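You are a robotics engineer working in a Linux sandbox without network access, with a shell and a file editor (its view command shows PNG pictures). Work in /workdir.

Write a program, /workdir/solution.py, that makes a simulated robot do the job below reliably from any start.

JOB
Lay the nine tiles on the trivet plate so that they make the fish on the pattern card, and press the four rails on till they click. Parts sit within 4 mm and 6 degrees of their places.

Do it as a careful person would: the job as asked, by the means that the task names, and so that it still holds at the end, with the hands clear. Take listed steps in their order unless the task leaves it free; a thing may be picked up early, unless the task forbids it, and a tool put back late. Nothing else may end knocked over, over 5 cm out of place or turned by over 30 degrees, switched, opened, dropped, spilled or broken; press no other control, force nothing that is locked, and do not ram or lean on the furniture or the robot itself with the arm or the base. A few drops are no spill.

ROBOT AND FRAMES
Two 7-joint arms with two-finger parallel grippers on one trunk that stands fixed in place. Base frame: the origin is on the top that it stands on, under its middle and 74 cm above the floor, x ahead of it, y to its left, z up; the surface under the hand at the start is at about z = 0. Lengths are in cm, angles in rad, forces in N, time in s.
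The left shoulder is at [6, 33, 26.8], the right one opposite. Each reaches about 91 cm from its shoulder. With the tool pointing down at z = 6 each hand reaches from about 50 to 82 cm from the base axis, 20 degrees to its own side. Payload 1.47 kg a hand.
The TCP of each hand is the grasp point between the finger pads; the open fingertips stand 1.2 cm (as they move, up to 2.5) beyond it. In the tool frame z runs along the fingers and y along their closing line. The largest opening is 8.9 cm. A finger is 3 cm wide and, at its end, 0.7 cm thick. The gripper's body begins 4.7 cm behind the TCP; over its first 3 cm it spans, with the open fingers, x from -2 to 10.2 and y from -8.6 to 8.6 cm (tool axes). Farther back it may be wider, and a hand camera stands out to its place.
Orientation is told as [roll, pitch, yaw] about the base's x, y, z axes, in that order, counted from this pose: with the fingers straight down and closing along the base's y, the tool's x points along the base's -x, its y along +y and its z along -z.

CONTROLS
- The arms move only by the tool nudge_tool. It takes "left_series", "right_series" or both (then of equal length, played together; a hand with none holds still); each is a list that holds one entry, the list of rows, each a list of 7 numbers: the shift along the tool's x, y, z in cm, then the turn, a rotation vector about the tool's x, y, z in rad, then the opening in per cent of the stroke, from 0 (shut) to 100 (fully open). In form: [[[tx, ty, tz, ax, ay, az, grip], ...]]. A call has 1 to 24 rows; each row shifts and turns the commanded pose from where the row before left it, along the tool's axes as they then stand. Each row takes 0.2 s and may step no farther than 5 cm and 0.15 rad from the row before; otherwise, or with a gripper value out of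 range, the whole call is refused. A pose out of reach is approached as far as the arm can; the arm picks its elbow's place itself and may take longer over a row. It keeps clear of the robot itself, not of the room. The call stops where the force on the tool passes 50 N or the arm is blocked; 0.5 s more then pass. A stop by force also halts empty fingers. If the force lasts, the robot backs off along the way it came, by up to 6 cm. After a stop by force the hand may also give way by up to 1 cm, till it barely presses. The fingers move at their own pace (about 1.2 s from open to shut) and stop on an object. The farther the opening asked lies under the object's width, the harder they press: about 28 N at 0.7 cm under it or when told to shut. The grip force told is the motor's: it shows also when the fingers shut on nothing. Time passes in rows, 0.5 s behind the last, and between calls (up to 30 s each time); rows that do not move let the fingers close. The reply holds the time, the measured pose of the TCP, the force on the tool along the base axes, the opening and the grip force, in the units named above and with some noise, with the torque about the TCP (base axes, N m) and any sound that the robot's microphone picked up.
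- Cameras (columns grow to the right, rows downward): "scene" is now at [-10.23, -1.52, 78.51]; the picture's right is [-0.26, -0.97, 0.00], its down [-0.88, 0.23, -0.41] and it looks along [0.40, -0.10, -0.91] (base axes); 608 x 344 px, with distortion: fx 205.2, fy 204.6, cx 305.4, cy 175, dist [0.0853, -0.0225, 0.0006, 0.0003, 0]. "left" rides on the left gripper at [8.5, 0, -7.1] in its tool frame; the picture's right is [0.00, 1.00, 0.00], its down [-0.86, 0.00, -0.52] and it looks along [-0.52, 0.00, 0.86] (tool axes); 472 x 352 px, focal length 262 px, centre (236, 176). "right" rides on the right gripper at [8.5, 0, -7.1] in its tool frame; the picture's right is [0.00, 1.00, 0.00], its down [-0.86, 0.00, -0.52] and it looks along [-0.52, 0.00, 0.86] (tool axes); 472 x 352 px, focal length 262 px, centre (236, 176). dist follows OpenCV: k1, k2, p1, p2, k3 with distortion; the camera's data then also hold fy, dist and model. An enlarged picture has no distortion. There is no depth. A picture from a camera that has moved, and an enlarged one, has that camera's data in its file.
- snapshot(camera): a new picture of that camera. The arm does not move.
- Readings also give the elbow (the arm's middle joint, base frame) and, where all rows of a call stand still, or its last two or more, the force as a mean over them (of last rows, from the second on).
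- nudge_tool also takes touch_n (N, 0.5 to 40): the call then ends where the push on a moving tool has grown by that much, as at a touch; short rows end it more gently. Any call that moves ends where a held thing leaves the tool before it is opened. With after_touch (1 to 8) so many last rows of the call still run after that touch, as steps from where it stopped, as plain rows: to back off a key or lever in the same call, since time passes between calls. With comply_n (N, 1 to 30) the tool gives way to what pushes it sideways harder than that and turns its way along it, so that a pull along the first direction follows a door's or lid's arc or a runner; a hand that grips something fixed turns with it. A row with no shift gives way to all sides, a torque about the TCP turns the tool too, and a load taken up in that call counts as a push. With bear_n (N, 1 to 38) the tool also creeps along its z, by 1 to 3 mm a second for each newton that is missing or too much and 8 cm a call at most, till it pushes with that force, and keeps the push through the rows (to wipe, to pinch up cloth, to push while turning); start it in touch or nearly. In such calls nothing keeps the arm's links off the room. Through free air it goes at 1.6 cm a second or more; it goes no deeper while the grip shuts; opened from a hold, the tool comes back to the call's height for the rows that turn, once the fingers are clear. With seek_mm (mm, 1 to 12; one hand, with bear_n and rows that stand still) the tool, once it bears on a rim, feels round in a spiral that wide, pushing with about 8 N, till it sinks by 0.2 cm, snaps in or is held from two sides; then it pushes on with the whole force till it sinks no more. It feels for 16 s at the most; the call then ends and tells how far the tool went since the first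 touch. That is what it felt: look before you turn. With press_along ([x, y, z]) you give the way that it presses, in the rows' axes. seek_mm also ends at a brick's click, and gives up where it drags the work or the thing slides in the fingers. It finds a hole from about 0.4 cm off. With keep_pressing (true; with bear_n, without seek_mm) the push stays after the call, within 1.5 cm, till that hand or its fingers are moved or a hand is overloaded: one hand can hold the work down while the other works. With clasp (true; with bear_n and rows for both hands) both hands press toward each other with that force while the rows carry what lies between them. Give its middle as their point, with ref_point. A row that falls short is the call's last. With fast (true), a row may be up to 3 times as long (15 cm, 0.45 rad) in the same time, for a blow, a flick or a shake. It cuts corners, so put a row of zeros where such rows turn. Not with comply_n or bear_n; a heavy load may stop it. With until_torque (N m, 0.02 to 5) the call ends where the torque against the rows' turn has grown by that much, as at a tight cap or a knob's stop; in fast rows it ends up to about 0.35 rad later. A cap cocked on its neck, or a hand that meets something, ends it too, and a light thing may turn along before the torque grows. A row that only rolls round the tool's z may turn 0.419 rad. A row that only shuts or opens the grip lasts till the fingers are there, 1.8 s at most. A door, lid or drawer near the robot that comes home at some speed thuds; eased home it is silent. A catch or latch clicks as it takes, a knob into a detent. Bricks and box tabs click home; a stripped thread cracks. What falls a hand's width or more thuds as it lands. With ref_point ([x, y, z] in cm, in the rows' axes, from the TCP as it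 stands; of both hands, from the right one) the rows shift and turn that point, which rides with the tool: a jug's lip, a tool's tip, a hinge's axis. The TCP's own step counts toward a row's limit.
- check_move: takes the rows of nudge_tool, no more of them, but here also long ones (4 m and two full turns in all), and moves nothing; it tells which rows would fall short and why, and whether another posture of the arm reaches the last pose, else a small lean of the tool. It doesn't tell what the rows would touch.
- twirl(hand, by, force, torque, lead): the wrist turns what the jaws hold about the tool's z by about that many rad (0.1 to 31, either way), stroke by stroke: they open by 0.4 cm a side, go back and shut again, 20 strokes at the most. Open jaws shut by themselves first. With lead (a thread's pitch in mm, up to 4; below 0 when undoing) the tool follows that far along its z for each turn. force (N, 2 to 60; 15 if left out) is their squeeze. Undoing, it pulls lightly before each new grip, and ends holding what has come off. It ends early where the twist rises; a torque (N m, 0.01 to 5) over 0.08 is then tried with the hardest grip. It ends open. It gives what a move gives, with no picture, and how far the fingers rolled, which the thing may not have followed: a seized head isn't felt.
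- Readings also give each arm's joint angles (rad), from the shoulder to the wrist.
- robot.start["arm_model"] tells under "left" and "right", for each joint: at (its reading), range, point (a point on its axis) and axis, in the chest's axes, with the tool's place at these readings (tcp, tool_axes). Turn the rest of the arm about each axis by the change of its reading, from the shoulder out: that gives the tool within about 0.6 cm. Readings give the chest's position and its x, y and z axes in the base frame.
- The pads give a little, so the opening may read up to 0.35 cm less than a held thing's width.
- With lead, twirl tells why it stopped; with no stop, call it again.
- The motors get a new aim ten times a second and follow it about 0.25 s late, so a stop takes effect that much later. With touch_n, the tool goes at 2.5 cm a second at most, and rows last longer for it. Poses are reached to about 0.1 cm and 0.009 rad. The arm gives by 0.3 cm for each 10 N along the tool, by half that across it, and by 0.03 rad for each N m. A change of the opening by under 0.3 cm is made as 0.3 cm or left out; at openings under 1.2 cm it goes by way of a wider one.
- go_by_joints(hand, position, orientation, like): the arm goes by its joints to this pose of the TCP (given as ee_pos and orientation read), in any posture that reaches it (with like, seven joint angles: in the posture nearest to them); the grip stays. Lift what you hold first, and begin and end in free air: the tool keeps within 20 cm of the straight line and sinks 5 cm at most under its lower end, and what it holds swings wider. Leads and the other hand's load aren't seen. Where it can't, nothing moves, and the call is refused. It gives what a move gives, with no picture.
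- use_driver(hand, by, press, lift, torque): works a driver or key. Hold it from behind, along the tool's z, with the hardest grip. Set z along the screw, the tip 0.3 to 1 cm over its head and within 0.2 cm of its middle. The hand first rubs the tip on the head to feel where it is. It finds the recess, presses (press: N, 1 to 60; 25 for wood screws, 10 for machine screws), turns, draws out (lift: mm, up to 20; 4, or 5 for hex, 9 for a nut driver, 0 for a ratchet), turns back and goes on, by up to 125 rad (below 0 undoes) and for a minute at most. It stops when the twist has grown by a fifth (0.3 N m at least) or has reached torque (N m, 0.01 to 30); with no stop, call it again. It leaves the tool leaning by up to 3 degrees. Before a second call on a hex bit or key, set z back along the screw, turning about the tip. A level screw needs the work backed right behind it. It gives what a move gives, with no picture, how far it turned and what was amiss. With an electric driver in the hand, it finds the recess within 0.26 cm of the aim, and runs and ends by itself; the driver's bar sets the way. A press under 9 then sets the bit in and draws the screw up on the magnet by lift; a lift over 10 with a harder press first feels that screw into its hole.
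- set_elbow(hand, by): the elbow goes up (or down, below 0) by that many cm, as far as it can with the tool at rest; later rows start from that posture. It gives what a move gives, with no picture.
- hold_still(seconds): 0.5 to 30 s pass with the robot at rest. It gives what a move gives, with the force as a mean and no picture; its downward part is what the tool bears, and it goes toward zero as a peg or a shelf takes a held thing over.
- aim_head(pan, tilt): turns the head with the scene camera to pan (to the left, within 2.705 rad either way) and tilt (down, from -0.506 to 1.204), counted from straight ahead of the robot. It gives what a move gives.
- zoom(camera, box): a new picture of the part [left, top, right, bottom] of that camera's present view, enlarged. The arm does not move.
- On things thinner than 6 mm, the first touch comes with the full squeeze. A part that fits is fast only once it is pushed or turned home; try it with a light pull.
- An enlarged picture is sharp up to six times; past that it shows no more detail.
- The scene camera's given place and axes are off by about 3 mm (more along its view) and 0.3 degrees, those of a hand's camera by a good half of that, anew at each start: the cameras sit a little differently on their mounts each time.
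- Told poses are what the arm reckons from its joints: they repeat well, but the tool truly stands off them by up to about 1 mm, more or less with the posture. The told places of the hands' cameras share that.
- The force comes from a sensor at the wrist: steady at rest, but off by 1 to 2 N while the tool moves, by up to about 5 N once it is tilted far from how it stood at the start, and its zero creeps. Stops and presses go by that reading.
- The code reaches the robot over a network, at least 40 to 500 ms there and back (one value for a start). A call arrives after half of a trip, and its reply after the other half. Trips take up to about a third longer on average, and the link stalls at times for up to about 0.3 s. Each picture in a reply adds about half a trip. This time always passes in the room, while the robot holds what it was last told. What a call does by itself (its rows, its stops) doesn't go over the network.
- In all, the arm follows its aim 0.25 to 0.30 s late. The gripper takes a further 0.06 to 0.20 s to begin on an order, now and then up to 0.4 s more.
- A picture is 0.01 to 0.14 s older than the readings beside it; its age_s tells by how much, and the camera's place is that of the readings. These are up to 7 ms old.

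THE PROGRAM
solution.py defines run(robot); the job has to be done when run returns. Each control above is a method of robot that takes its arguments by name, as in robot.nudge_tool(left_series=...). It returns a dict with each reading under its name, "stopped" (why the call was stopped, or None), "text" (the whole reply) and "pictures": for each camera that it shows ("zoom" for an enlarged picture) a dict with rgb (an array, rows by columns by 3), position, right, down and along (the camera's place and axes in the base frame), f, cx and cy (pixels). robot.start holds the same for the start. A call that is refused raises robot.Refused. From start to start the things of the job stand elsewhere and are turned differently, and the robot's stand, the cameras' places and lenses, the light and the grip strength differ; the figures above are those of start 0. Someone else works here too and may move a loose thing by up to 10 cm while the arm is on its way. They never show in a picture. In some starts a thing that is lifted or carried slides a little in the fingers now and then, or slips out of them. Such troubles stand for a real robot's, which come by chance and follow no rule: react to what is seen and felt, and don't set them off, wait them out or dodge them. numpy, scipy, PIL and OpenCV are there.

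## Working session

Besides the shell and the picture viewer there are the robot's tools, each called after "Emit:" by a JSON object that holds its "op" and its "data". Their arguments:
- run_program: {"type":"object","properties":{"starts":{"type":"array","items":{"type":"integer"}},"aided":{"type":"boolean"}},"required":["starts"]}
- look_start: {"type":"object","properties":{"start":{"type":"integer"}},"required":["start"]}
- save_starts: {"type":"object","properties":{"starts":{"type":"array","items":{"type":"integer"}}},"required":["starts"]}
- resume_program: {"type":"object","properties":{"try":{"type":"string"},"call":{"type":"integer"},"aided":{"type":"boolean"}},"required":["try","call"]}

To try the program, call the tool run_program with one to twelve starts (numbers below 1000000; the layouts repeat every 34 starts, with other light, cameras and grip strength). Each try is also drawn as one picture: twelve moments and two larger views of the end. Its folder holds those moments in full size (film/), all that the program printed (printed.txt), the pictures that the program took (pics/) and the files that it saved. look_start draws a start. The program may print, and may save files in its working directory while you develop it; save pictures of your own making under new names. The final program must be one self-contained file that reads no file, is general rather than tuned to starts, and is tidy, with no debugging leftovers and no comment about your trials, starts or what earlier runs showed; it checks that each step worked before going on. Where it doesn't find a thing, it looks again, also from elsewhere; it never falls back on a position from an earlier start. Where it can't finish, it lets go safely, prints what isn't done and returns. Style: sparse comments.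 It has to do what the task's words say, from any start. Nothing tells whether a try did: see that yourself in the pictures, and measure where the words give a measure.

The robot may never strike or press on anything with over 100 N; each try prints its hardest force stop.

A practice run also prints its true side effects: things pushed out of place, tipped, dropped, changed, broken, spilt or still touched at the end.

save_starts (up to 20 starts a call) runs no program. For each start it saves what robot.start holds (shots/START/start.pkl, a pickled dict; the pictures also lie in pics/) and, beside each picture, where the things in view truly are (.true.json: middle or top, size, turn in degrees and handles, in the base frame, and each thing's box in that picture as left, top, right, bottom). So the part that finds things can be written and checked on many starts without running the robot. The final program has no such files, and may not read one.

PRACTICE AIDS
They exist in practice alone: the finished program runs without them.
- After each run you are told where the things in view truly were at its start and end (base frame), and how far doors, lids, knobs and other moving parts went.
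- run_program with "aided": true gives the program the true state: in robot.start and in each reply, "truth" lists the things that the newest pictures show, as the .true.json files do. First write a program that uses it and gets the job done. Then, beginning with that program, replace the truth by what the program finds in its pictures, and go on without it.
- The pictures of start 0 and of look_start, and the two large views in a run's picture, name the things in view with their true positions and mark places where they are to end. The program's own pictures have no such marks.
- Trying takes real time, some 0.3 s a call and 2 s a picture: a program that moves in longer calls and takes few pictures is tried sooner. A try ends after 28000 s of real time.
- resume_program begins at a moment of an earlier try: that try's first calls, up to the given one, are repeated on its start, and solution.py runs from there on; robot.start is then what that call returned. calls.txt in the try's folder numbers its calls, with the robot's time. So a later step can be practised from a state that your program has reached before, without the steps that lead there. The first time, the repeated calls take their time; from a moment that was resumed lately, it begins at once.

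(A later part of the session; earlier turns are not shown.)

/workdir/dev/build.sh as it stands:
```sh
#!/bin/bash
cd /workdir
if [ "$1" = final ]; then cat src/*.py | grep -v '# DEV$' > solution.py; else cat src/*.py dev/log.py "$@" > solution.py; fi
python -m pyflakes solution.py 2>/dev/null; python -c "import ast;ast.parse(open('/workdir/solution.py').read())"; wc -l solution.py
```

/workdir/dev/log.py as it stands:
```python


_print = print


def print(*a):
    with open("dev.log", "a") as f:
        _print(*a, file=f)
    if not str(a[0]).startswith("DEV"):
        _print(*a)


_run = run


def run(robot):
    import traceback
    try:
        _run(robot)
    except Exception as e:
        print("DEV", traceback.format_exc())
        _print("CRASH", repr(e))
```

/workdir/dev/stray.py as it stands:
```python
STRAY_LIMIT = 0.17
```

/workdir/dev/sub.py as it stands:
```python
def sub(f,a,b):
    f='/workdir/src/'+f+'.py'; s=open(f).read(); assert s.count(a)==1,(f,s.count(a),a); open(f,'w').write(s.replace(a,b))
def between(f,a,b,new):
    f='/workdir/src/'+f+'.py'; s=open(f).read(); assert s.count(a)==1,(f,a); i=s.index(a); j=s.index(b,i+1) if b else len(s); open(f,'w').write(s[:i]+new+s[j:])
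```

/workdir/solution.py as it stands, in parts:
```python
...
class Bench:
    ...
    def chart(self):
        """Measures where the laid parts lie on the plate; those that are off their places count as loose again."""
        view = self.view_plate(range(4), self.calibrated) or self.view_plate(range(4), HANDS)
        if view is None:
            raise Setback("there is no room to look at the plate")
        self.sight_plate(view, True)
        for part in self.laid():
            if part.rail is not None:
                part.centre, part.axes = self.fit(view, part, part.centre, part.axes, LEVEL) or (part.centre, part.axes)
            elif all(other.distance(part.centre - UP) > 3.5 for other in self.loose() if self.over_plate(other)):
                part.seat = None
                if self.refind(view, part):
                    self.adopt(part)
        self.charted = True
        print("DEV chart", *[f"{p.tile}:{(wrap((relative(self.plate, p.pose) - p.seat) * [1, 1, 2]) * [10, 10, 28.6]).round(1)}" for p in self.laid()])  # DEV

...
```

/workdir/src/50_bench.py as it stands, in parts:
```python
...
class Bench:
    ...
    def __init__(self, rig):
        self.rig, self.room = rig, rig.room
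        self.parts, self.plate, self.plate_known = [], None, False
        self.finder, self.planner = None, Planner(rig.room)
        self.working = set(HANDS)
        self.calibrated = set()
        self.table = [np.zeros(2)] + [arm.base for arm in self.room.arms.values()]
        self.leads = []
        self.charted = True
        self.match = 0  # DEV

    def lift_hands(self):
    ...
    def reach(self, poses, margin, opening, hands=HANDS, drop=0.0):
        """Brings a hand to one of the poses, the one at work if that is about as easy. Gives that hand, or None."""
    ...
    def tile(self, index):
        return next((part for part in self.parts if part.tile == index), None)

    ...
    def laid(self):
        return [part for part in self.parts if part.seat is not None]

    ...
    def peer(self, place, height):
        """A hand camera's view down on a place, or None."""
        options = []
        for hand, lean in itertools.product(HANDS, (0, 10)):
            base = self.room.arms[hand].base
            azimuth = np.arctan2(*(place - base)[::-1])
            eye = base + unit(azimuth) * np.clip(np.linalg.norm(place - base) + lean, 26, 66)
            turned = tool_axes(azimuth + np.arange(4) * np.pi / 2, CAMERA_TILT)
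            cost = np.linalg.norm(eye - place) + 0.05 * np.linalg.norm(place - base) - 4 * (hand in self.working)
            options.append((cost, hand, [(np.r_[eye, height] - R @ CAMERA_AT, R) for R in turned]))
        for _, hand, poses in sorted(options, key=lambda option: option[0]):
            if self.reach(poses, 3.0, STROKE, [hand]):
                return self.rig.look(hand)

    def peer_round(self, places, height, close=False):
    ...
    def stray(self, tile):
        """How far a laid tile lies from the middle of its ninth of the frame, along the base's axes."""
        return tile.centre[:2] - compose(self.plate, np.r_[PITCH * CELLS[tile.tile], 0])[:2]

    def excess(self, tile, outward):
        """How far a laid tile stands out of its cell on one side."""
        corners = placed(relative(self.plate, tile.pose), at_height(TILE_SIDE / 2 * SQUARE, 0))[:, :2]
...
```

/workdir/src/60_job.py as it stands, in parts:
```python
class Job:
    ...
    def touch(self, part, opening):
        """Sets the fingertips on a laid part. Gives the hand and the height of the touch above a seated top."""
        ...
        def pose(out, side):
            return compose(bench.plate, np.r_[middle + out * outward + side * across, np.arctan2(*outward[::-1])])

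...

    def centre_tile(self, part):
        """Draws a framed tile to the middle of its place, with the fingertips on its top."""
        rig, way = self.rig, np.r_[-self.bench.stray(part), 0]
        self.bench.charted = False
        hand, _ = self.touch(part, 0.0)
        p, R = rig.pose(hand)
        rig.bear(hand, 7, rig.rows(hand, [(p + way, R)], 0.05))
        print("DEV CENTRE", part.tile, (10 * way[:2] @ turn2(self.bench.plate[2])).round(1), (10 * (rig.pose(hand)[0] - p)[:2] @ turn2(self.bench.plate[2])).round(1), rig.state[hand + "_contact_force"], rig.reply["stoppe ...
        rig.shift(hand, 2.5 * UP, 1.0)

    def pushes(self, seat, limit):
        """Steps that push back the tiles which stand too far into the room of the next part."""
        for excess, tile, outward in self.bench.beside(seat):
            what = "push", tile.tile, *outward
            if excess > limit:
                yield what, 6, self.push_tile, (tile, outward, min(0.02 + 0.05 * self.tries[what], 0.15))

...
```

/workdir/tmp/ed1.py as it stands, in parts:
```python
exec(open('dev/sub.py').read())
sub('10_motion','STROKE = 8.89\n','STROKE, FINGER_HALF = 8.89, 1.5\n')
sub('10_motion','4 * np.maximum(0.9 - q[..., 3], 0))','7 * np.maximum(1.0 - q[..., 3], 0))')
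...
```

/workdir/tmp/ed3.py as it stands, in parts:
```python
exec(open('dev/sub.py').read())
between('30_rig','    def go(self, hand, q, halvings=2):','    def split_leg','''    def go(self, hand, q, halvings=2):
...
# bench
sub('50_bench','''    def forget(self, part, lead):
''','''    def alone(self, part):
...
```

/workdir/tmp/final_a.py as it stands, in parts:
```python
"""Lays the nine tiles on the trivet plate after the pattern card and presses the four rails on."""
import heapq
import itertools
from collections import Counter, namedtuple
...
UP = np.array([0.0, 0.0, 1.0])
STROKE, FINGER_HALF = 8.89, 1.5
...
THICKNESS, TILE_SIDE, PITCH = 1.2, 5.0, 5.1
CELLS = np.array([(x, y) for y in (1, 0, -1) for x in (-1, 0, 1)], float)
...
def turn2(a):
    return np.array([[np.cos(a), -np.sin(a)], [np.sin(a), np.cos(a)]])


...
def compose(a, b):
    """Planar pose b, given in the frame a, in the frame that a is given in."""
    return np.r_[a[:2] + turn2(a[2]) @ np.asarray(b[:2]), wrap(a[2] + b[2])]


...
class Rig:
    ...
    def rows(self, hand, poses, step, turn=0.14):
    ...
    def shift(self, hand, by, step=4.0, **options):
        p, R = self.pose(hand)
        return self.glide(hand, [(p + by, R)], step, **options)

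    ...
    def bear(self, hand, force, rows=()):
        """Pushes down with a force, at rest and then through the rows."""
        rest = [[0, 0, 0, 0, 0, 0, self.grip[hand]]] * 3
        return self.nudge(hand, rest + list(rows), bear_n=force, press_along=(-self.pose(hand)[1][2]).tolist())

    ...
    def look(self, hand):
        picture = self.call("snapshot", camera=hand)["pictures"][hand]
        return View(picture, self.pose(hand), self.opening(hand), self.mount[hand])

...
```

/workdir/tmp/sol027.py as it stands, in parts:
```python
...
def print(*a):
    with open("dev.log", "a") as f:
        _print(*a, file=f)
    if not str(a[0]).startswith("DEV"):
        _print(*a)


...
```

```bash
cd /workdir && python - <<'EOF'
exec(open('dev/sub.py').read())
sub('50_bench','''        """How far a laid tile lies from the middle of its ninth of the frame, along the base's axes."""
        return tile.centre[:2] - compose(self.plate, np.r_[PITCH * CELLS[tile.tile], 0])[:2]
''','''        """How far a laid tile lies from the middle of its ninth of the frame, along the base's axes."""
        rails = [part.centre[:2] for part in self.laid() if part.rail is not None]
        middle = np.mean(rails, axis=0) if len(rails) == 4 else self.plate[:2]
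        return tile.centre[:2] - middle - turn2(self.plate[2]) @ (PITCH * CELLS[tile.tile])
''')
sub('50_bench','''            if self.reach(poses, 3.0, STROKE, [hand]):
                return self.rig.look(hand)
''','''            with contextlib.suppress(Setback):
                if self.reach(poses, 3.0, STROKE, [hand]):
                    return self.rig.look(hand)
''')
sub('10_motion','import heapq\n','import contextlib\nimport heapq\n')
between('60_job','    def centre_tile(','    def pushes(','''    def centre_tile(self, part):
        """Draws a framed tile to the middle of its place, with the fingertips on its top."""
        rig, way = self.rig, np.r_[-self.bench.stray(part), 0]
        self.bench.charted = False
        hand, _ = self.touch(part, 0.0)
        rig.bear(hand, 7)
        goal = rig.pose(hand)[0] + way
        for _ in range(4):
            p, R = rig.pose(hand)
            left = (goal - p) * [1, 1, 0]
            print("DEV CENTRE", part.tile, (10 * way[:2] @ turn2(self.bench.plate[2])).round(1), "left", (10 * left[:2] @ turn2(self.bench.plate[2])).round(1), rig.state[hand + "_contact_force"], rig.reply["stopped"])  # DEV
            if left @ way < 0.15 * way @ way or rig.bear(hand, 7, rig.rows(hand, [(p + left, R)], 0.05)):
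                break
        rig.shift(hand, 2.5 * UP, 1.0)

''')
sub('50_bench','''        self.charted = True

    def stray''','''        print("DEV strays", *[f"{p.tile}:{(10 * self.stray(p) @ turn2(self.plate[2])).round(1)}" for p in self.laid() if p.rail is None]) if len(self.laid()) == 13 else 0  # DEV
        self.charted = True

    def stray''')
EOF
echo 'STRAY_LIMIT = 0.2' > dev/stray.py; dev/build.sh dev/stray.py; sed -n 400,473p runs/032_start104/calls.txt | awk '{printf "%s:%s:%s  ", $1,$2,substr($4,1,4)} END{print ""}'; grep "DEV heard" runs/032_start104/dev.log | tail -2;  grep "DEV heard" runs/032_start92/dev.log | tail -1; sed -n 405,452p runs/032_start92/calls.txt | awk '{printf "%s:%s:%s  ", $1,$2,substr($4,1,4)} END{print ""}'
```

```text
2136 solution.py
400:831.1:go_b  401:831.7:snap  402:835.5:nudg  403:837.3:go_b  404:838.6:nudg  405:842.9:nudg  406:845.5:nudg  407:847.2:nudg  408:848.5:nudg  409:850.9:nudg  410:852.6:go_b  411:853.1:snap  412:856.7:nudg  413:858.2:go_b  414:859.6:nudg  415:863.8:nudg  416:866.5:nudg  417:868.0:nudg  418:869.3:nudg  419:871.9:nudg  420:873.4:go_b  421:873.8:snap  422:877.5:nudg  423:879.3:go_b  424:880.5:nudg  425:884.6:nudg  426:887.0:nudg  427:888.6:nudg  428:889.9:nudg  429:892.3:nudg  430:894.1:go_b  431:894.6:snap  432:898.4:nudg  433:900.1:go_b  434:901.3:nudg  435:905.6:nudg  436:908.2:nudg  437:909.9:nudg  438:911.1:nudg  439:913.5:nudg  440:915.3:go_b  441:915.8:snap  442:919.5:nudg  443:921.1:go_b  444:922.4:nudg  445:926.6:nudg  446:929.2:nudg  447:930.8:nudg  448:932.2:nudg  449:934.6:nudg  450:936.1:go_b  451:936.6:snap  452:940.4:nudg  453:941.9:go_b  454:943.2:nudg  455:947.6:nudg  456:950.2:nudg  457:951.9:nudg  458:953.2:nudg  459:955.6:nudg  460:957.1:go_b  461:957.6:snap  462:961.3:nudg  463:962.7:go_b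  464:964.1:nudg  465:968.1:nudg  466:970.5:nudg  467:972.1:nudg  468:974.1:nudg  469:977.4:nudg  470:978.8:go_b  471:979.2:snap  472:983.8:go_b  473:986.4:go_b  
DEV heard snap nudge_tool 697.5
DEV heard snap nudge_tool 824.1
DEV heard snap nudge_tool 728.6
405:712.5:nudg  406:715.1:nudg  407:716.5:nudg  408:717.5:nudg  409:718.7:nudg  410:719.8:go_b  411:720.6:nudg  412:723.9:nudg  413:725.5:nudg  414:727.0:nudg  415:728.6:nudg  416:729.8:nudg  417:730.7:nudg  418:732.7:nudg  419:734.7:go_b  420:734.8:snap  421:737.8:nudg  422:739.8:go_b  423:740.6:nudg  424:744.2:nudg  425:746.3:nudg  426:747.5:nudg  427:748.3:nudg  428:750.3:nudg  429:752.2:go_b  430:752.2:snap  431:755.3:nudg  432:757.3:go_b  433:758.1:nudg  434:761.6:nudg  435:763.6:nudg  436:764.8:nudg  437:765.7:nudg  438:767.7:nudg  439:768.8:go_b  440:768.8:snap  441:771.9:nudg  442:773.2:go_b  443:774.1:nudg  444:777.9:nudg  445:779.8:nudg  446:781.0:nudg  447:782.0:nudg  448:783.9:nudg  449:785.1:go_b  450:785.2:snap  451:788.6:go_b  452:790.9:go_b  Traceback (most recent call last):
  File "<stdin>", line 32, in <module>
  File "<string>", line 2, in sub
AssertionError: ('/workdir/src/50_bench.py', 0, '        self.charted = True\n\n    def stray')
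```

```bash
cd /workdir && python - <<'EOF'
exec(open('dev/sub.py').read())
sub('50_bench','''        print("DEV chart",''','''        print("DEV strays", *[f"{p.tile}:{(10 * self.stray(p) @ turn2(self.plate[2])).round(1)}" for p in self.laid() if p.rail is None]) if len(self.laid()) == 13 else 0  # DEV
        print("DEV chart",''')
EOF
dev/build.sh dev/stray.py; grep -n "contextlib\|DEV CENTRE\|DEV strays" solution.py | cut -c1-120
```

```text
2137 solution.py
2:import contextlib
1459:            with contextlib.suppress(Setback):
1592:        print("DEV strays", *[f"{p.tile}:{(10 * self.stray(p) @ turn2(self.plate[2])).round(1)}" for p in self.laid
2023:            print("DEV CENTRE", part.tile, (10 * way[:2] @ turn2(self.bench.plate[2])).round(1), "left", (10 * left
```

Emit:
{"op": "run_program", "data": {"starts": [102,104,92,108,86,84]}}

```text
start 102: the program ran to its end; ended at 893 s after 468 calls; force stops 0; side effects: none; picture: runs/033_start102/film.png
truly, at the start (base frame, cm): trivet plate middle [30.7, -26.0, 1.0], turned 136.0 degrees; sgraffito tile middle [50.3, -41.4, 0.6], turned 135.0 degrees; sgraffito tile middle [-6.6, -6.4, 0.6], turned 109.0 degrees; sgraffito tile middle [6.1, -9.2, 0.6], turned 139.0 degrees; sgraffito tile middle [59.5, -47.5, 0.6], turned 56.0 degrees; sgraffito tile middle [12.9, -19.7, 0.6], turned -97.0 degrees; sgraffito tile middle [49.1, -14.2, 0.6], turned 87.0 degrees; sgraffito tile middle [54.2, -33.3, 0.6], turned 93.0 degrees; sgraffito tile middle [23.0, -8.1, 0.6], turned -120.0 degrees; sgraffito tile middle [37.8, -2.9, 0.6], turned -107.0 degrees; long rail middle [14.5, 19.2, 0.6], turned 3.0 degrees; short rail middle [27.0, 7.9, 0.6], turned 102.0 degrees; long rail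 middle [63.7, -33.0, 0.6], turned -46.0 degrees; short rail middle [72.9, -22.8, 0.6], turned 140.0 degrees; pattern card middle [60.0, 3.4, 13.3], turned -45.0 degrees
truly, at the end (base frame, cm): trivet plate middle [30.7, -26.0, 1.0], turned 136.0 degrees; sgraffito tile middle [32.0, -32.0, 1.5], turned 136.0 degrees; sgraffito tile middle [28.5, -28.3, 1.5], turned 136.0 degrees; sgraffito tile middle [24.9, -24.8, 1.5], turned 136.0 degrees; sgraffito tile middle [35.7, -28.1, 1.5], turned 136.0 degrees; sgraffito tile middle [32.0, -24.7, 1.5], turned 136.0 degrees; sgraffito tile middle [28.3, -21.2, 1.5], turned 136.0 degrees; sgraffito tile middle [39.1, -24.5, 1.5], turned 136.0 degrees; sgraffito tile middle [35.5, -21.1, 1.5], turned 136.0 degrees; sgraffito tile middle [31.8, -17.6, 1.5], turned 136.0 degrees; long rail middle [25.8, -31.0, 1.5], turned 136.0 degrees; short rail middle [25.6, -18.6, 1.5], turned 136.0 degrees; long rail middle [38.0, -18.4, 1.5], turned -44.0 degrees; short rail middle [38.2, -30.7, 1.5], turned 136.0 degrees
Setback: tile 2 is not where it was seen.
Setback: tile 2 is not in the fingers.
The fish is laid and the four rails are pressed on.

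start 104: the program ran to its end; ended at 1033 s after 485 calls; force stops 0; side effects: none; picture: runs/033_start104/film.png
truly, at the start (base frame, cm): trivet plate middle [34.3, -20.4, 1.0], turned 91.0 degrees; sgraffito tile middle [32.8, -39.2, 0.6], turned -143.0 degrees; sgraffito tile middle [36.0, -3.1, 0.6], turned 29.0 degrees; sgraffito tile middle [25.6, -2.4, 0.6], turned 90.0 degrees; sgraffito tile middle [47.3, -37.6, 0.6], turned -109.0 degrees; sgraffito tile middle [47.6, 1.6, 0.6], turned -90.0 degrees; sgraffito tile middle [39.0, -47.1, 0.6], turned -87.0 degrees; sgraffito tile middle [14.7, -15.3, 0.6], turned 91.0 degrees; sgraffito tile middle [27.7, 10.7, 0.6], turned -84.0 degrees; sgraffito tile middle [17.7, 5.6, 0.6], turned -165.0 degrees; long rail middle [41.2, 21.8, 0.6], turned 52.0 degrees; short rail middle [49.8, -12.1, 0.6], turned 1.0 degrees; long rail middle [21.5, -45.1, 0.6], turned 90.0 degrees; short rail middle [57.2, -50.5, 0.6], turned -125.0 degrees; pattern card middle [64.4, -19.3, 13.3], turned -93.0 degrees
truly, at the end (base frame, cm): trivet plate middle [34.3, -20.4, 1.0], turned 91.0 degrees; sgraffito tile middle [31.1, -25.5, 1.5], turned 91.0 degrees; sgraffito tile middle [31.1, -20.5, 1.5], turned 91.0 degrees; sgraffito tile middle [31.0, -15.4, 1.5], turned 91.0 degrees; sgraffito tile middle [36.2, -25.4, 1.5], turned 91.0 degrees; sgraffito tile middle [36.1, -20.4, 1.5], turned 91.0 degrees; sgraffito tile middle [36.0, -15.3, 1.5], turned 91.0 degrees; sgraffito tile middle [41.4, -25.3, 1.5], turned 91.0 degrees; sgraffito tile middle [41.3, -20.3, 1.5], turned 91.0 degrees; sgraffito tile middle [41.3, -15.3, 1.5], turned 91.0 degrees; long rail middle [27.4, -20.5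, 1.5], turned 91.0 degrees; short rail middle [36.3, -29.1, 1.5], turned 91.0 degrees; long rail middle [44.9, -20.2, 1.5], turned 91.0 degrees; short rail middle [36.0, -11.6, 1.5], turned 91.0 degrees
Setback: the fingers did not get down round tile 8.
The fish is laid and the four rails are pressed on.

start 92: the program ran to its end; ended at 814 s after 468 calls; force stops 0; side effects: none; picture: runs/033_start92/film.png
truly, at the start (base frame, cm): trivet plate middle [42.5, -13.3, 1.0], turned 175.0 degrees; sgraffito tile middle [26.8, -34.2, 0.6], turned 5.0 degrees; sgraffito tile middle [23.4, -5.1, 0.6], turned -18.0 degrees; sgraffito tile middle [39.1, 31.2, 0.6], turned 104.0 degrees; sgraffito tile middle [25.7, -48.7, 0.6], turned -7.0 degrees; sgraffito tile middle [14.9, -11.0, 0.6], turned 88.0 degrees; sgraffito tile middle [34.3, 5.4, 0.6], turned 50.0 degrees; sgraffito tile middle [26.1, -20.3, 0.6], turned 179.0 degrees; sgraffito tile middle [27.9, 16.1, 0.6], turned 18.0 degrees; sgraffito tile middle [18.7, 15.3, 0.6], turned 105.0 degrees; long rail middle [43.6, 12.1, 0.6], turned -80.0 degrees; short rail middle [56.3, 18.0, 0.6], turned -81.0 degrees; long rail middle [39.3, -45.0, 0.6], turned -66.0 degrees; short rail middle [55.6, -38.4, 0.6], turned 155.0 degrees; pattern card middle [64.5, -7.9, 13.3], turned -90.0 degrees
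truly, at the end (base frame, cm): trivet plate middle [42.5, -13.3, 1.0], turned 175.0 degrees; sgraffito tile middle [47.3, -17.0, 1.5], turned 174.0 degrees; sgraffito tile middle [42.2, -16.6, 1.5], turned 175.0 degrees; sgraffito tile middle [37.2, -15.9, 1.5], turned 175.0 degrees; sgraffito tile middle [47.8, -11.9, 1.5], turned 175.0 degrees; sgraffito tile middle [42.7, -11.6, 1.5], turned 175.0 degrees; sgraffito tile middle [37.7, -10.9, 1.5], turned 175.0 degrees; sgraffito tile middle [48.2, -6.9, 1.5], turned 174.0 degrees; sgraffito tile middle [43.2, -6.3, 1.5], turned 175.0 degrees; sgraffito tile middle [38.2, -5.9, 1.5], turned 175.0 degrees; long rail middle [43.5, -2.8, 1.5], turned -5.0 degrees; short rail middle [33.9, -10.7, 1.5], turned 175.0 degrees; long rail middle [41.8, -20.2, 1.5], turned -6.0 degrees; short rail middle [51.4, -12.3, 1.5], turned 175.0 degrees
Setback: there is no room to push tile 7.
Setback: there is no room to push tile 7.
Setback: there is no room to push tile 7.
Setback: there is no room to push tile 7.
Setback: there is no room to push tile 7.
Setback: there is no room to push tile 7.
The fish is laid and the four rails are pressed on.

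start 108: the program ran to its end; ended at 747 s after 413 calls; force stops 0; side effects: none; picture: runs/033_start108/film.png
truly, at the start (base frame, cm): trivet plate middle [37.7, -18.0, 1.0], turned -45.0 degrees; sgraffito tile middle [35.1, -51.0, 0.6], turned 153.0 degrees; sgraffito tile middle [24.7, -6.4, 0.6], turned 40.0 degrees; sgraffito tile middle [16.0, 0.6, 0.6], turned 129.0 degrees; sgraffito tile middle [51.4, -33.0, 0.6], turned 90.0 degrees; sgraffito tile middle [13.9, -12.5, 0.6], turned 37.0 degrees; sgraffito tile middle [59.7, -16.2, 0.6], turned -76.0 degrees; sgraffito tile middle [68.1, -25.0, 0.6], turned -116.0 degrees; sgraffito tile middle [6.8, -21.1, 0.6], turned 28.0 degrees; sgraffito tile middle [20.0, -29.6, 0.6], turned -136.0 degrees; long rail middle [27.1, 1.8, 0.6], turned -40.0 degrees; short rail middle [35.5, 11.0, 0.6], turned 115.0 degrees; long rail middle [67.0, -39.8, 0.6], turned -52.0 degrees; short rail middle [50.4, -5.3, 0.6], turned -128.0 degrees; pattern card middle [64.2, 0.5, 13.3], turned -44.0 degrees
truly, at the end (base frame, cm): trivet plate middle [37.7, -18.0, 1.0], turned -45.0 degrees; sgraffito tile middle [36.4, -12.2, 1.5], turned -45.0 degrees; sgraffito tile middle [40.0, -15.7, 1.5], turned -45.0 degrees; sgraffito tile middle [43.5, -19.3, 1.5], turned -45.0 degrees; sgraffito tile middle [32.9, -15.8, 1.5], turned -45.0 degrees; sgraffito tile middle [36.4, -19.3, 1.5], turned -45.0 degrees; sgraffito tile middle [40.0, -22.9, 1.5], turned -45.0 degrees; sgraffito tile middle [29.3, -19.4, 1.5], turned -45.0 degrees; sgraffito tile middle [32.9, -22.9, 1.5], turned -45.0 degrees; sgraffito tile middle [36.5, -26.4, 1.5], turned -45.0 degrees; long rail middle [30.3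, -25.5, 1.5], turned -45.0 degrees; short rail middle [42.7, -25.5, 1.5], turned 135.0 degrees; long rail middle [42.6, -13.1, 1.5], turned -45.0 degrees; short rail middle [30.3, -13.2, 1.5], turned -45.0 degrees
Setback: tile 5 is not in the fingers.
The fish is laid and the four rails are pressed on.

start 86: the program ran to its end; ended at 623 s after 361 calls; force stops 0; side effects: none; picture: runs/033_start86/film.png
truly, at the start (base frame, cm): trivet plate middle [42.4, 16.3, 1.0], turned -133.0 degrees; sgraffito tile middle [26.2, 29.0, 0.6], turned 50.0 degrees; sgraffito tile middle [51.3, 42.7, 0.6], turned 96.0 degrees; sgraffito tile middle [74.4, 51.8, 0.6], turned 152.0 degrees; sgraffito tile middle [23.0, -2.9, 0.6], turned -130.0 degrees; sgraffito tile middle [46.2, 61.2, 0.6], turned -66.0 degrees; sgraffito tile middle [40.7, 38.0, 0.6], turned -131.0 degrees; sgraffito tile middle [15.0, 23.3, 0.6], turned 146.0 degrees; sgraffito tile middle [55.7, 53.7, 0.6], turned -43.0 degrees; sgraffito tile middle [53.4, 33.1, 0.6], turned 130.0 degrees; long rail middle [66.7, 36.5, 0.6], turned -136.0 degrees; short rail middle [73.8, 28.6, 0.6], turned -106.0 degrees; long rail middle [27.1, 4.3, 0.6], turned 147.0 degrees; short rail middle [32.1, -17.7, 0.6], turned 11.0 degrees; pattern card middle [60.0, -3.4, 13.3], turned -135.0 degrees
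truly, at the end (base frame, cm): trivet plate middle [42.4, 16.3, 1.0], turned -133.0 degrees; sgraffito tile middle [48.1, 17.9, 1.5], turned -133.0 degrees; sgraffito tile middle [44.7, 14.2, 1.5], turned -133.0 degrees; sgraffito tile middle [41.3, 10.5, 1.5], turned -133.0 degrees; sgraffito tile middle [44.5, 21.4, 1.5], turned -133.0 degrees; sgraffito tile middle [41.1, 17.8, 1.5], turned -133.0 degrees; sgraffito tile middle [37.7, 14.0, 1.5], turned -132.0 degrees; sgraffito tile middle [40.8, 24.8, 1.5], turned -133.0 degrees; sgraffito tile middle [37.4, 21.1, 1.5], turned -133.0 degrees; sgraffito tile middle [33.9, 17.4, 1.5], turned -132.0 degrees; long rail middle [47.4, 11.6, 1.5], turned -133.0 degrees; short rail middle [47.1, 23.9, 1.5], turned -133.0 degrees; long rail middle [34.7, 23.6, 1.5], turned -133.0 degrees; short rail middle [35.1, 11.2, 1.5], turned 47.0 degrees
The fish is laid and the four rails are pressed on.

start 84: the program ran to its end; ended at 829 s after 425 calls; force stops 0; side effects: none; picture: runs/033_start84/film.png
truly, at the start (base frame, cm): trivet plate middle [38.9, 24.0, 1.0], turned -93.0 degrees; sgraffito tile middle [28.6, -15.1, 0.6], turned 89.0 degrees; sgraffito tile middle [16.7, 23.8, 0.6], turned -125.0 degrees; sgraffito tile middle [56.1, -9.7, 0.6], turned -23.0 degrees; sgraffito tile middle [21.3, 31.7, 0.6], turned 101.0 degrees; sgraffito tile middle [30.3, -2.9, 0.6], turned -108.0 degrees; sgraffito tile middle [18.1, 3.9, 0.6], turned -38.0 degrees; sgraffito tile middle [32.2, 49.1, 0.6], turned -84.0 degrees; long rail middle [39.2, 49.0, 0.6], turned 82.0 degrees; short rail middle [48.0, 48.0, 0.6], turned 155.0 degrees; long rail middle [40.2, -9.9, 0.6], turned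 -72.0 degrees; short rail middle [49.6, -0.4, 0.6], turned 3.0 degrees; pattern card middle [65.3, 17.3, 13.3], turned -89.0 degrees
truly, at the end (base frame, cm): trivet plate middle [38.9, 24.0, 1.0], turned -93.0 degrees; sgraffito tile middle [42.4, 28.8, 1.5], turned -93.0 degrees; sgraffito tile middle [42.2, 23.8, 1.5], turned -93.0 degrees; sgraffito tile middle [41.9, 18.8, 1.5], turned -93.0 degrees; sgraffito tile middle [37.4, 29.1, 1.5], turned -93.0 degrees; sgraffito tile middle [37.2, 24.1, 1.5], turned -93.0 degrees; sgraffito tile middle [36.9, 19.1, 1.5], turned -93.0 degrees; sgraffito tile middle [32.4, 29.4, 1.5], turned -93.0 degrees; sgraffito tile middle [32.2, 24.4, 1.5], turned -93.0 degrees; sgraffito tile middle [31.9, 19.4, 1.5], turned -92.0 degrees; long rail middle [28.4, 24.6, 1.5], turned 87.0 degrees; short rail middle [37.6, 32.8, 1.5], turned 87.0 degrees; long rail middle [45.9, 23.6, 1.5], turned -93.0 degrees; short rail middle [36.7, 15.4, 1.5], turned 87.0 degrees
Setback: a long rail does not go onto its pins.
The fish is laid and the four rails are pressed on.
```

```bash
cd /workdir; for s in 104 86 92 108 102 84; do echo == $s; grep "DEV CENTRE\|DEV strays\|REFUSED" runs/033_start$s/dev.log | cut -c1-200; done; grep -B40 -A12 "does not go onto" runs/033_start84/dev.log | cut -c1-250 | head -80
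```

```text
== 104
DEV strays 3:[-1.1 -1.6] 1:[-1.2 -1.9] 2:[-1.  -2.3] 4:[-1.2 -1.6] 8:[-0.4 -1.5] 7:[-0.3 -1.4] 5:[-1.3 -1.9] 0:[-0.9 -2.1] 6:[-0.  -1.1]
DEV CENTRE 2 [1.  2.3] left [1.  2.3] [-2.7, 2.3, 8.8] None
DEV CENTRE 2 [1.  2.3] left [0.9 2.1] [1.7, -1.2, 6.1] None
DEV CENTRE 2 [1.  2.3] left [0.4 0.9] [1.4, -0.6, 8.0] None
DEV CENTRE 2 [1.  2.3] left [ 0.1 -0.4] [1.5, -1.0, 6.1] None
DEV strays 3:[-1.1 -1.6] 1:[-1.3 -2. ] 2:[-0.2  0.3] 4:[-1.3 -1.6] 8:[-0.5 -1.6] 7:[-0.3 -1.4] 5:[-1.5 -2. ] 0:[-0.9 -2.1] 6:[-0.1 -1.1]
DEV CENTRE 5 [1.5 2. ] left [1.5 2. ] [-2.6, 1.7, 8.1] None
DEV CENTRE 5 [1.5 2. ] left [1.4 1.9] [0.5, -0.7, 6.2] None
DEV CENTRE 5 [1.5 2. ] left [0.7 1.3] [1.4, -2.0, 6.3] None
DEV CENTRE 5 [1.5 2. ] left [-0.7 -0.2] [1.1, -1.6, 6.0] None
DEV strays 3:[-1.1 -1.6] 1:[-1.3 -2. ] 2:[-0.2  0.3] 4:[-1.6 -1.6] 8:[-0.7 -1.7] 7:[-0.4 -1.5] 5:[0.2 0.1] 0:[-0.8 -2.2] 6:[-0.  -1.1]
DEV CENTRE 1 [1.3 2. ] left [1.3 2. ] [-2.5, 3.8, 8.2] None
DEV CENTRE 1 [1.3 2. ] left [1.2 1.9] [0.3, -0.3, 6.0] None
DEV CENTRE 1 [1.3 2. ] left [0.5 0.9] [2.0, -1.0, 6.2] None
DEV CENTRE 1 [1.3 2. ] left [-0.1 -0.1] [1.6, -1.1, 5.7] None
DEV strays 3:[-1.2 -1.7] 1:[-0.7 -0.3] 2:[-0.5  0.2] 4:[-1.7 -1.8] 8:[-0.7 -1.7] 7:[-0.5 -1.5] 5:[0.1 0. ] 0:[-1.5 -2.2] 6:[-0.1 -1.1]
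DEV CENTRE 0 [1.5 2.2] left [1.5 2.2] [-1.9, 3.2, 8.4] None
DEV CENTRE 0 [1.5 2.2] left [1.4 2.1] [1.0, -0.2, 6.3] None
DEV CENTRE 0 [1.5 2.2] left [0.7 0.8] [1.8, -1.4, 6.6] None
DEV CENTRE 0 [1.5 2.2] left [-0.1 -0.5] [1.5, -1.5, 6.7] None
DEV strays 3:[-1.2 -1.8] 1:[-0.4 -0.2] 2:[-0.5  0.2] 4:[-1.7 -1.8] 8:[-0.6 -1.6] 7:[-0.5 -1.4] 5:[0.1 0.1] 0:[0.1 0.3] 6:[-0.  -1.1]
DEV CENTRE 4 [1.7 1.8] left [1.7 1.8] [-3.1, 3.4, 8.3] None
DEV CENTRE 4 [1.7 1.8] left [1.5 1.7] [0.5, -1.4, 6.2] None
DEV CENTRE 4 [1.7 1.8] left [0.8 0.6] [0.2, -0.7, 7.4] None
DEV CENTRE 4 [1.7 1.8] left [0.1 0.3] [1.2, -2.1, 6.3] None
DEV strays 3:[-1.5 -1.8] 1:[-0.4 -0.2] 2:[-0.5  0.2] 4:[-0.3 -0.2] 8:[-0.7 -1.6] 7:[-0.5 -1.5] 5:[0.  0.1] 0:[0.1 0.3] 6:[-0.2 -1.3]
DEV CENTRE 3 [1.5 1.8] left [1.5 1.8] [-1.8, 3.4, 7.5] None
DEV CENTRE 3 [1.5 1.8] left [1.4 1.6] [0.9, -1.8, 5.7] None
DEV CENTRE 3 [1.5 1.8] left [0.4 0.7] [1.5, -1.7, 6.7] None
DEV CENTRE 3 [1.5 1.8] left [-0.2  0.2] [1.4, -0.9, 7.5] None
DEV strays 3:[0.4 0.1] 1:[-0.4 -0.2] 2:[-0.3  0.2] 4:[-0.1 -0.2] 8:[-0.7 -1.7] 7:[-0.5 -1.6] 5:[0.2 0.1] 0:[0.1 0.3] 6:[-0.1 -1.3]
== 86
DEV strays 3:[-1.3 -1. ] 0:[ 0.1 -1.7] 8:[-0.2  0.2] 5:[-1.4 -0.4] 1:[-0.3 -1.7] 7:[-0.6 -0.6] 4:[-1.3 -1.2] 6:[-0.4 -0.4] 2:[-0.6  0.1]
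== 92
DEV strays 0:[-0.9 -0.6] 6:[-0.7 -1.3] 1:[-0.7 -2.6] 5:[-1.  -1.5] 8:[-0.3 -1.1] 7:[-0.7 -1.6] 2:[-0.9 -1.7] 3:[-0.8 -0.6] 4:[-1.3 -2.1]
DEV CENTRE 1 [0.7 2.6] left [0.7 2.6] [-1.6, -1.4, 7.4] None
DEV CENTRE 1 [0.7 2.6] left [0.8 2.4] [-1.5, 2.1, 6.3] None
DEV CENTRE 1 [0.7 2.6] left [ 0.6 -0.3] [0.2, 2.5, 5.2] None
DEV strays 0:[-1.  -0.7] 6:[-0.7 -1.4] 1:[-0.8  0.1] 5:[-0.9 -1.6] 8:[-0.4 -1.2] 7:[-0.7 -1.7] 2:[-0.8 -1.8] 3:[-0.8 -0.7] 4:[-1.3 -2.2]
DEV CENTRE 4 [1.3 2.2] left [1.3 2.2] [-1.6, -1.5, 6.7] None
DEV CENTRE 4 [1.3 2.2] left [1.2 2. ] [0.6, 1.6, 4.8] None
DEV CENTRE 4 [1.3 2.2] left [1.  0.9] [0.6, 3.1, 7.6] None
DEV CENTRE 4 [1.3 2.2] left [ 0.3 -0.4] [1.0, 2.2, 7.6] None
DEV strays 0:[-0.9 -0.6] 6:[-0.7 -1.3] 1:[-0.8  0.2] 5:[-0.4 -1.3] 8:[-0.4 -1.1] 7:[-0.7 -1.6] 2:[-0.9 -1.7] 3:[-0.8 -0.7] 4:[-0.2  0.4]
== 108
DEV strays 3:[-0.3  0.3] 8:[-0.3  0.2] 5:[-0.7 -0.1] 1:[-1.   0.4] 0:[-0.8  0.1] 6:[ 0.2 -0.2] 7:[-0.1  0.4] 2:[-1.1 -0.5] 4:[-0.5  0.1]
== 102
DEV REFUSED left [ 2.22 -0.24  0.42  1.28  0.11  2.08  0.37] [ 2.93  0.41 -0.87  1.84 -0.25  1.15  1.88] [-13. -15.  20.] 2
DEV REFUSED left [ 2.22 -0.24  0.42  1.28  0.11  2.08  0.37] [ 2.57  0.08 -0.23  1.56 -0.07  1.61  1.13] [-26.  -2.  35.] 1
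DEV REFUSED left [ 2.3  -0.08  0.18  1.42  0.03  1.85  0.74] [ 2.57  0.08 -0.23  1.56 -0.07  1.61  1.13] [-26.  -2.  35.] 0
DEV strays 6:[-0.2 -1. ] 5:[ 0.1 -0.3] 7:[-0.6 -0.1] 8:[-1.  -0.1] 3:[-0.1 -1.6] 0:[-0.2 -2.1] 4:[-0.5 -0.6] 2:[-0.7 -0.7] 1:[-0.7 -1.1]
DEV CENTRE 0 [0.2 2.1] left [0.2 2.1] [-2.0, 2.0, 7.9] None
DEV CENTRE 0 [0.2 2.1] left [0.3 2. ] [-1.5, 4.0, 8.3] None
DEV CENTRE 0 [0.2 2.1] left [0.7 1. ] [1.2, 1.2, 5.8] None
DEV CENTRE 0 [0.2 2.1] left [0.8 0.5] [1.1, 2.2, 7.0] None
DEV strays 6:[-0.3 -1. ] 5:[ 0.1 -0.3] 7:[-0.7 -0. ] 8:[-1.1 -0.1] 3:[-0.1 -1.5] 0:[-0.8  1.2] 4:[-0.6 -0.6] 2:[-0.7 -0.8] 1:[-0.7 -1.1]
== 84
DEV strays 0:[0.3 0.5] 3:[0.1 0.7] 5:[-0.5  0.9] 6:[-0.5  0.7] 4:[-0.   0.8] 8:[-1.   0.9] 2:[-0.3  0.5] 1:[0.1 0.4] 7:[-0.7  1. ]
DEV press 16 0.12 -0.02 [-2.4, 1.7, 13.6] snap
DEV press 24 0.12 -0.03 [-3.4, 0.8, 23.2] None
DEV plate [ 0.6 -0.4  0.1] [16. 96.] 40 -0.03
DEV chart 0:[0.1 0.5 0.2] 3:[-0.1  0.1  0. ] 5:[0.2 0.3 0.2] 6:[-0.8 -0.5  0.6] 4:[0.1 0.1 0.1] None:[ 1.  -0.7  0.3] 8:[-0.3 -0.3  0.8] None:[-0.8 -0.7  0.2] 2:[0.3 0.6 0.2] 1:[0.2 0.6 0.3] 7:[-0.6 -0.5  0.6]
DEV plan a long rail [38.8 49.   1.2] ('left', 2.8, 4.5, 0) t 637.0
DEV refind [ 0.45 -0.    0.  ] 0.01 [0. 0.]
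DEV gripped 2.08 19.0 [-0.05  0.05 -0.05] depth 0.75
DEV plate [ 0.6  1.2 -0.1] [27.  0.] 20 -0.04
DEV held 1.0 [ 0.02 -0.   -0.  ] [-0.2 -0.1  0.6] [ 0.8 -0.2]
DEV lowered 1.21 0.1 0 0
DEV plate [-0.  -0.2 -0. ] [27.  0.] 20 -0.05
DEV held 1.0 [-0.01  0.03  0.  ] [ 0. -0. -0.] [ 0.8 -0. ]
DEV lowered 0.74 0.1 0.07 0
DEV press 8 0.1 0.09 [-1.4, -0.6, 7.7] None
DEV press 16 0.1 0.07 [-3.5, 0.5, 15.8] None
DEV heard snap nudge_tool 681.9
DEV press 24 0.1 -0.02 [-2.0, 3.0, 19.7] snap
DEV plate [ 0.  -0.6  0. ] [ 8. 38.] 42 0.01
DEV chart 0:[-0.1  0.5  0.3] 3:[-0.2  0.   0.1] 5:[0.5 0.3 0.2] 6:[-0.8 -0.5  0.5] 4:[0.1 0.2 0.1] None:[ 0.5 -0.4  0. ] 8:[-0.2 -0.3  0.6] None:[-0.4 -0.5  0.2] None:[-0.2 -1.3 -0.1] 2:[0.6 0.7 0.2] 1:[0.3 0.6 0.3] 7:[-0.5 -0.2  0.5]
DEV plan a long rail [40.1 -9.9  1.2] ('left', 1.2, 5.7, 0) t 688.6
DEV refind [0.2  0.09 0.  ] 0.01 [0. 0.]
DEV gripped 2.08 20.2 [ 0.04  0.01 -0.07] depth 0.77
DEV plate [-0.7 -0.7 -0. ] [26.  0.] 20 -0.04
DEV held 1.0 [0.02 0.15 0.  ] [-0.3 -0.2 -0.3] [-1.4 -0.3]
DEV lowered 1.15 0.1 0 0
DEV plate [ 0.1 -0.2  0. ] [26.  0.] 19 -0.05
DEV held 1.0 [-0.03 -0.06  0.  ] [ 0.  -0.1  0. ] [-1.3 -0. ]
DEV lowered 1.24 0.1 0.07 0
DEV plate [-0.2  0.   0. ] [26.  0.] 19 -0.04
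DEV held 0.91 [0.03 0.02 0.  ] [-0.   0.6  0.1] [-2.1 -0. ]
DEV lowered 1.03 0.1 -0.07 0
DEV plate [-0.  -0.1 -0. ] [26.  0.] 20 -0.05
DEV held 1.0 [-0.01  0.02 -0.  ] [ 0.   0.  -0.1] [-1.5  0. ]
DEV lowered 1.2 0.1 0.13 0
DEV plate [0.  0.1 0. ] [26.  0.] 19 -0.06
DEV held 1.0 [-0.   -0.04  0.  ] [0.1 0.  0.1] [-2.   0.1]
DEV lowered 1.11 0.1 0.03 0.1
DEV plate [ 0.2 -0.1 -0. ] [26.  0.] 20 -0.03
DEV held 0.84 [ 0.04 -0.   -0.  ] [-0.  0.  0.] [-1.6  0. ]
DEV lowered 1.09 0.1 0.03 -0.1
Setback: a long rail does not go onto its pins.
DEV SETBACK a long rail does not go onto its pins 744.0 
DEV plate [-0.1  0.5  0.1] [12. 40.] 42 -0.03
DEV chart 0:[0.1 0.5 0.2] 3:[-0.1 -0.   0.1] 5:[0.3 0.2 0.2] 6:[-0.8 -0.6  0.5] 4:[0.2 0.2 0.2] None:[ 1.1 -0.7  0.4] 8:[-0.3 -0.4  0.5] None:[-0.9 -0.7  0. ] None:[ 0.2 -0.3 -0.1] 2:[0.3 0.6 0.2] 1:[0.3 0.5 0.1] 7:[-0.5 -0.4  0.5]
DEV plan a long rail [40.3 -9.8  1.2] ('left', 1.2, 5.8, 0) t 761.3
DEV refind [0.07 0.04 0.  ] 0.0 [0. 0.]
DEV gripped 2.08 20.4 [-0.01  0.02  0.  ] depth 0.7
DEV plate [ 0.3 -0.3 -0.1] [26.  0.] 20 -0.08
DEV held 1.0 [ 0.08  0.08 -0.  ] [-0.2  0.3 -0. ] [-1.6 -0.2]
DEV lowered 1.03 0.1 0 0
DEV plate [-0. -0. -0.] [26.  0.] 20 -0.07
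DEV held 0.97 [-0.01 -0.02  0.  ] [ 0.  -0.1 -0.1] [-1.1  0. ]
DEV lowered 1.06 0.1 0.07 0
DEV plate [-0.1  0.2  0. ] [25.  0.] 19 -0.08
```

```bash
cd /workdir && dev/build.sh final && python dev/unused.py; grep -c DEV solution.py; diff tmp/final_a.py solution.py; cp solution.py tmp/final_b.py
```

```text
2083 solution.py
once: []
undefined: set()
max line 140
0
1a2
> import contextlib
1202c1203
< LAY_PITCH = 5.04
---
> LAY_PITCH, STRAY_LIMIT = 5.04, 0.25
1452,1453c1453,1455
<             if self.reach(poses, 3.0, STROKE, [hand]):
<                 return self.rig.look(hand)
---
>             with contextlib.suppress(Setback):
>                 if self.reach(poses, 3.0, STROKE, [hand]):
>                     return self.rig.look(hand)
1579a1582,1587
>     def stray(self, tile):
>         """How far a laid tile lies from the middle of its ninth of the frame, along the base's axes."""
>         rails = [part.centre[:2] for part in self.laid() if part.rail is not None]
>         middle = np.mean(rails, axis=0) if len(rails) == 4 else self.plate[:2]
>         return tile.centre[:2] - middle - turn2(self.plate[2]) @ (PITCH * CELLS[tile.tile])
> 
1976a1985,1998
>     def centre_tile(self, part):
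>         """Draws a framed tile to the middle of its place, with the fingertips on its top."""
>         rig, way = self.rig, np.r_[-self.bench.stray(part), 0]
>         self.bench.charted = False
>         hand, _ = self.touch(part, 0.0)
>         rig.bear(hand, 7)
>         goal = rig.pose(hand)[0] + way
>         for _ in range(4):
>             p, R = rig.pose(hand)
>             left = (goal - p) * [1, 1, 0]
>             if left @ way < 0.15 * way @ way or rig.bear(hand, 7, rig.rows(hand, [(p + left, R)], 0.05)):
>                 break
>         rig.shift(hand, 2.5 * UP, 1.0)
> 
2012a2035,2039
>         if sum(part.clicked for part in bench.laid()) == 4:
>             strays = {part: np.linalg.norm(bench.stray(part)) for part in bench.laid() if part.rail is None}
>             for part in sorted(strays, key=strays.get, reverse=True):
>                 if strays[part] > STRAY_LIMIT:
>                     yield ("centre", part.tile), 3, self.centre_tile, (part,)
2034c2061
<             elif (np.abs(relative(bench.plate, part.pose) - part.seat) > (0.35, 0.35, 0.09)).any():
---
>             elif np.linalg.norm(bench.stray(part)) > 0.4 or abs(relative(bench.plate, part.pose)[2]) > 0.1:
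```

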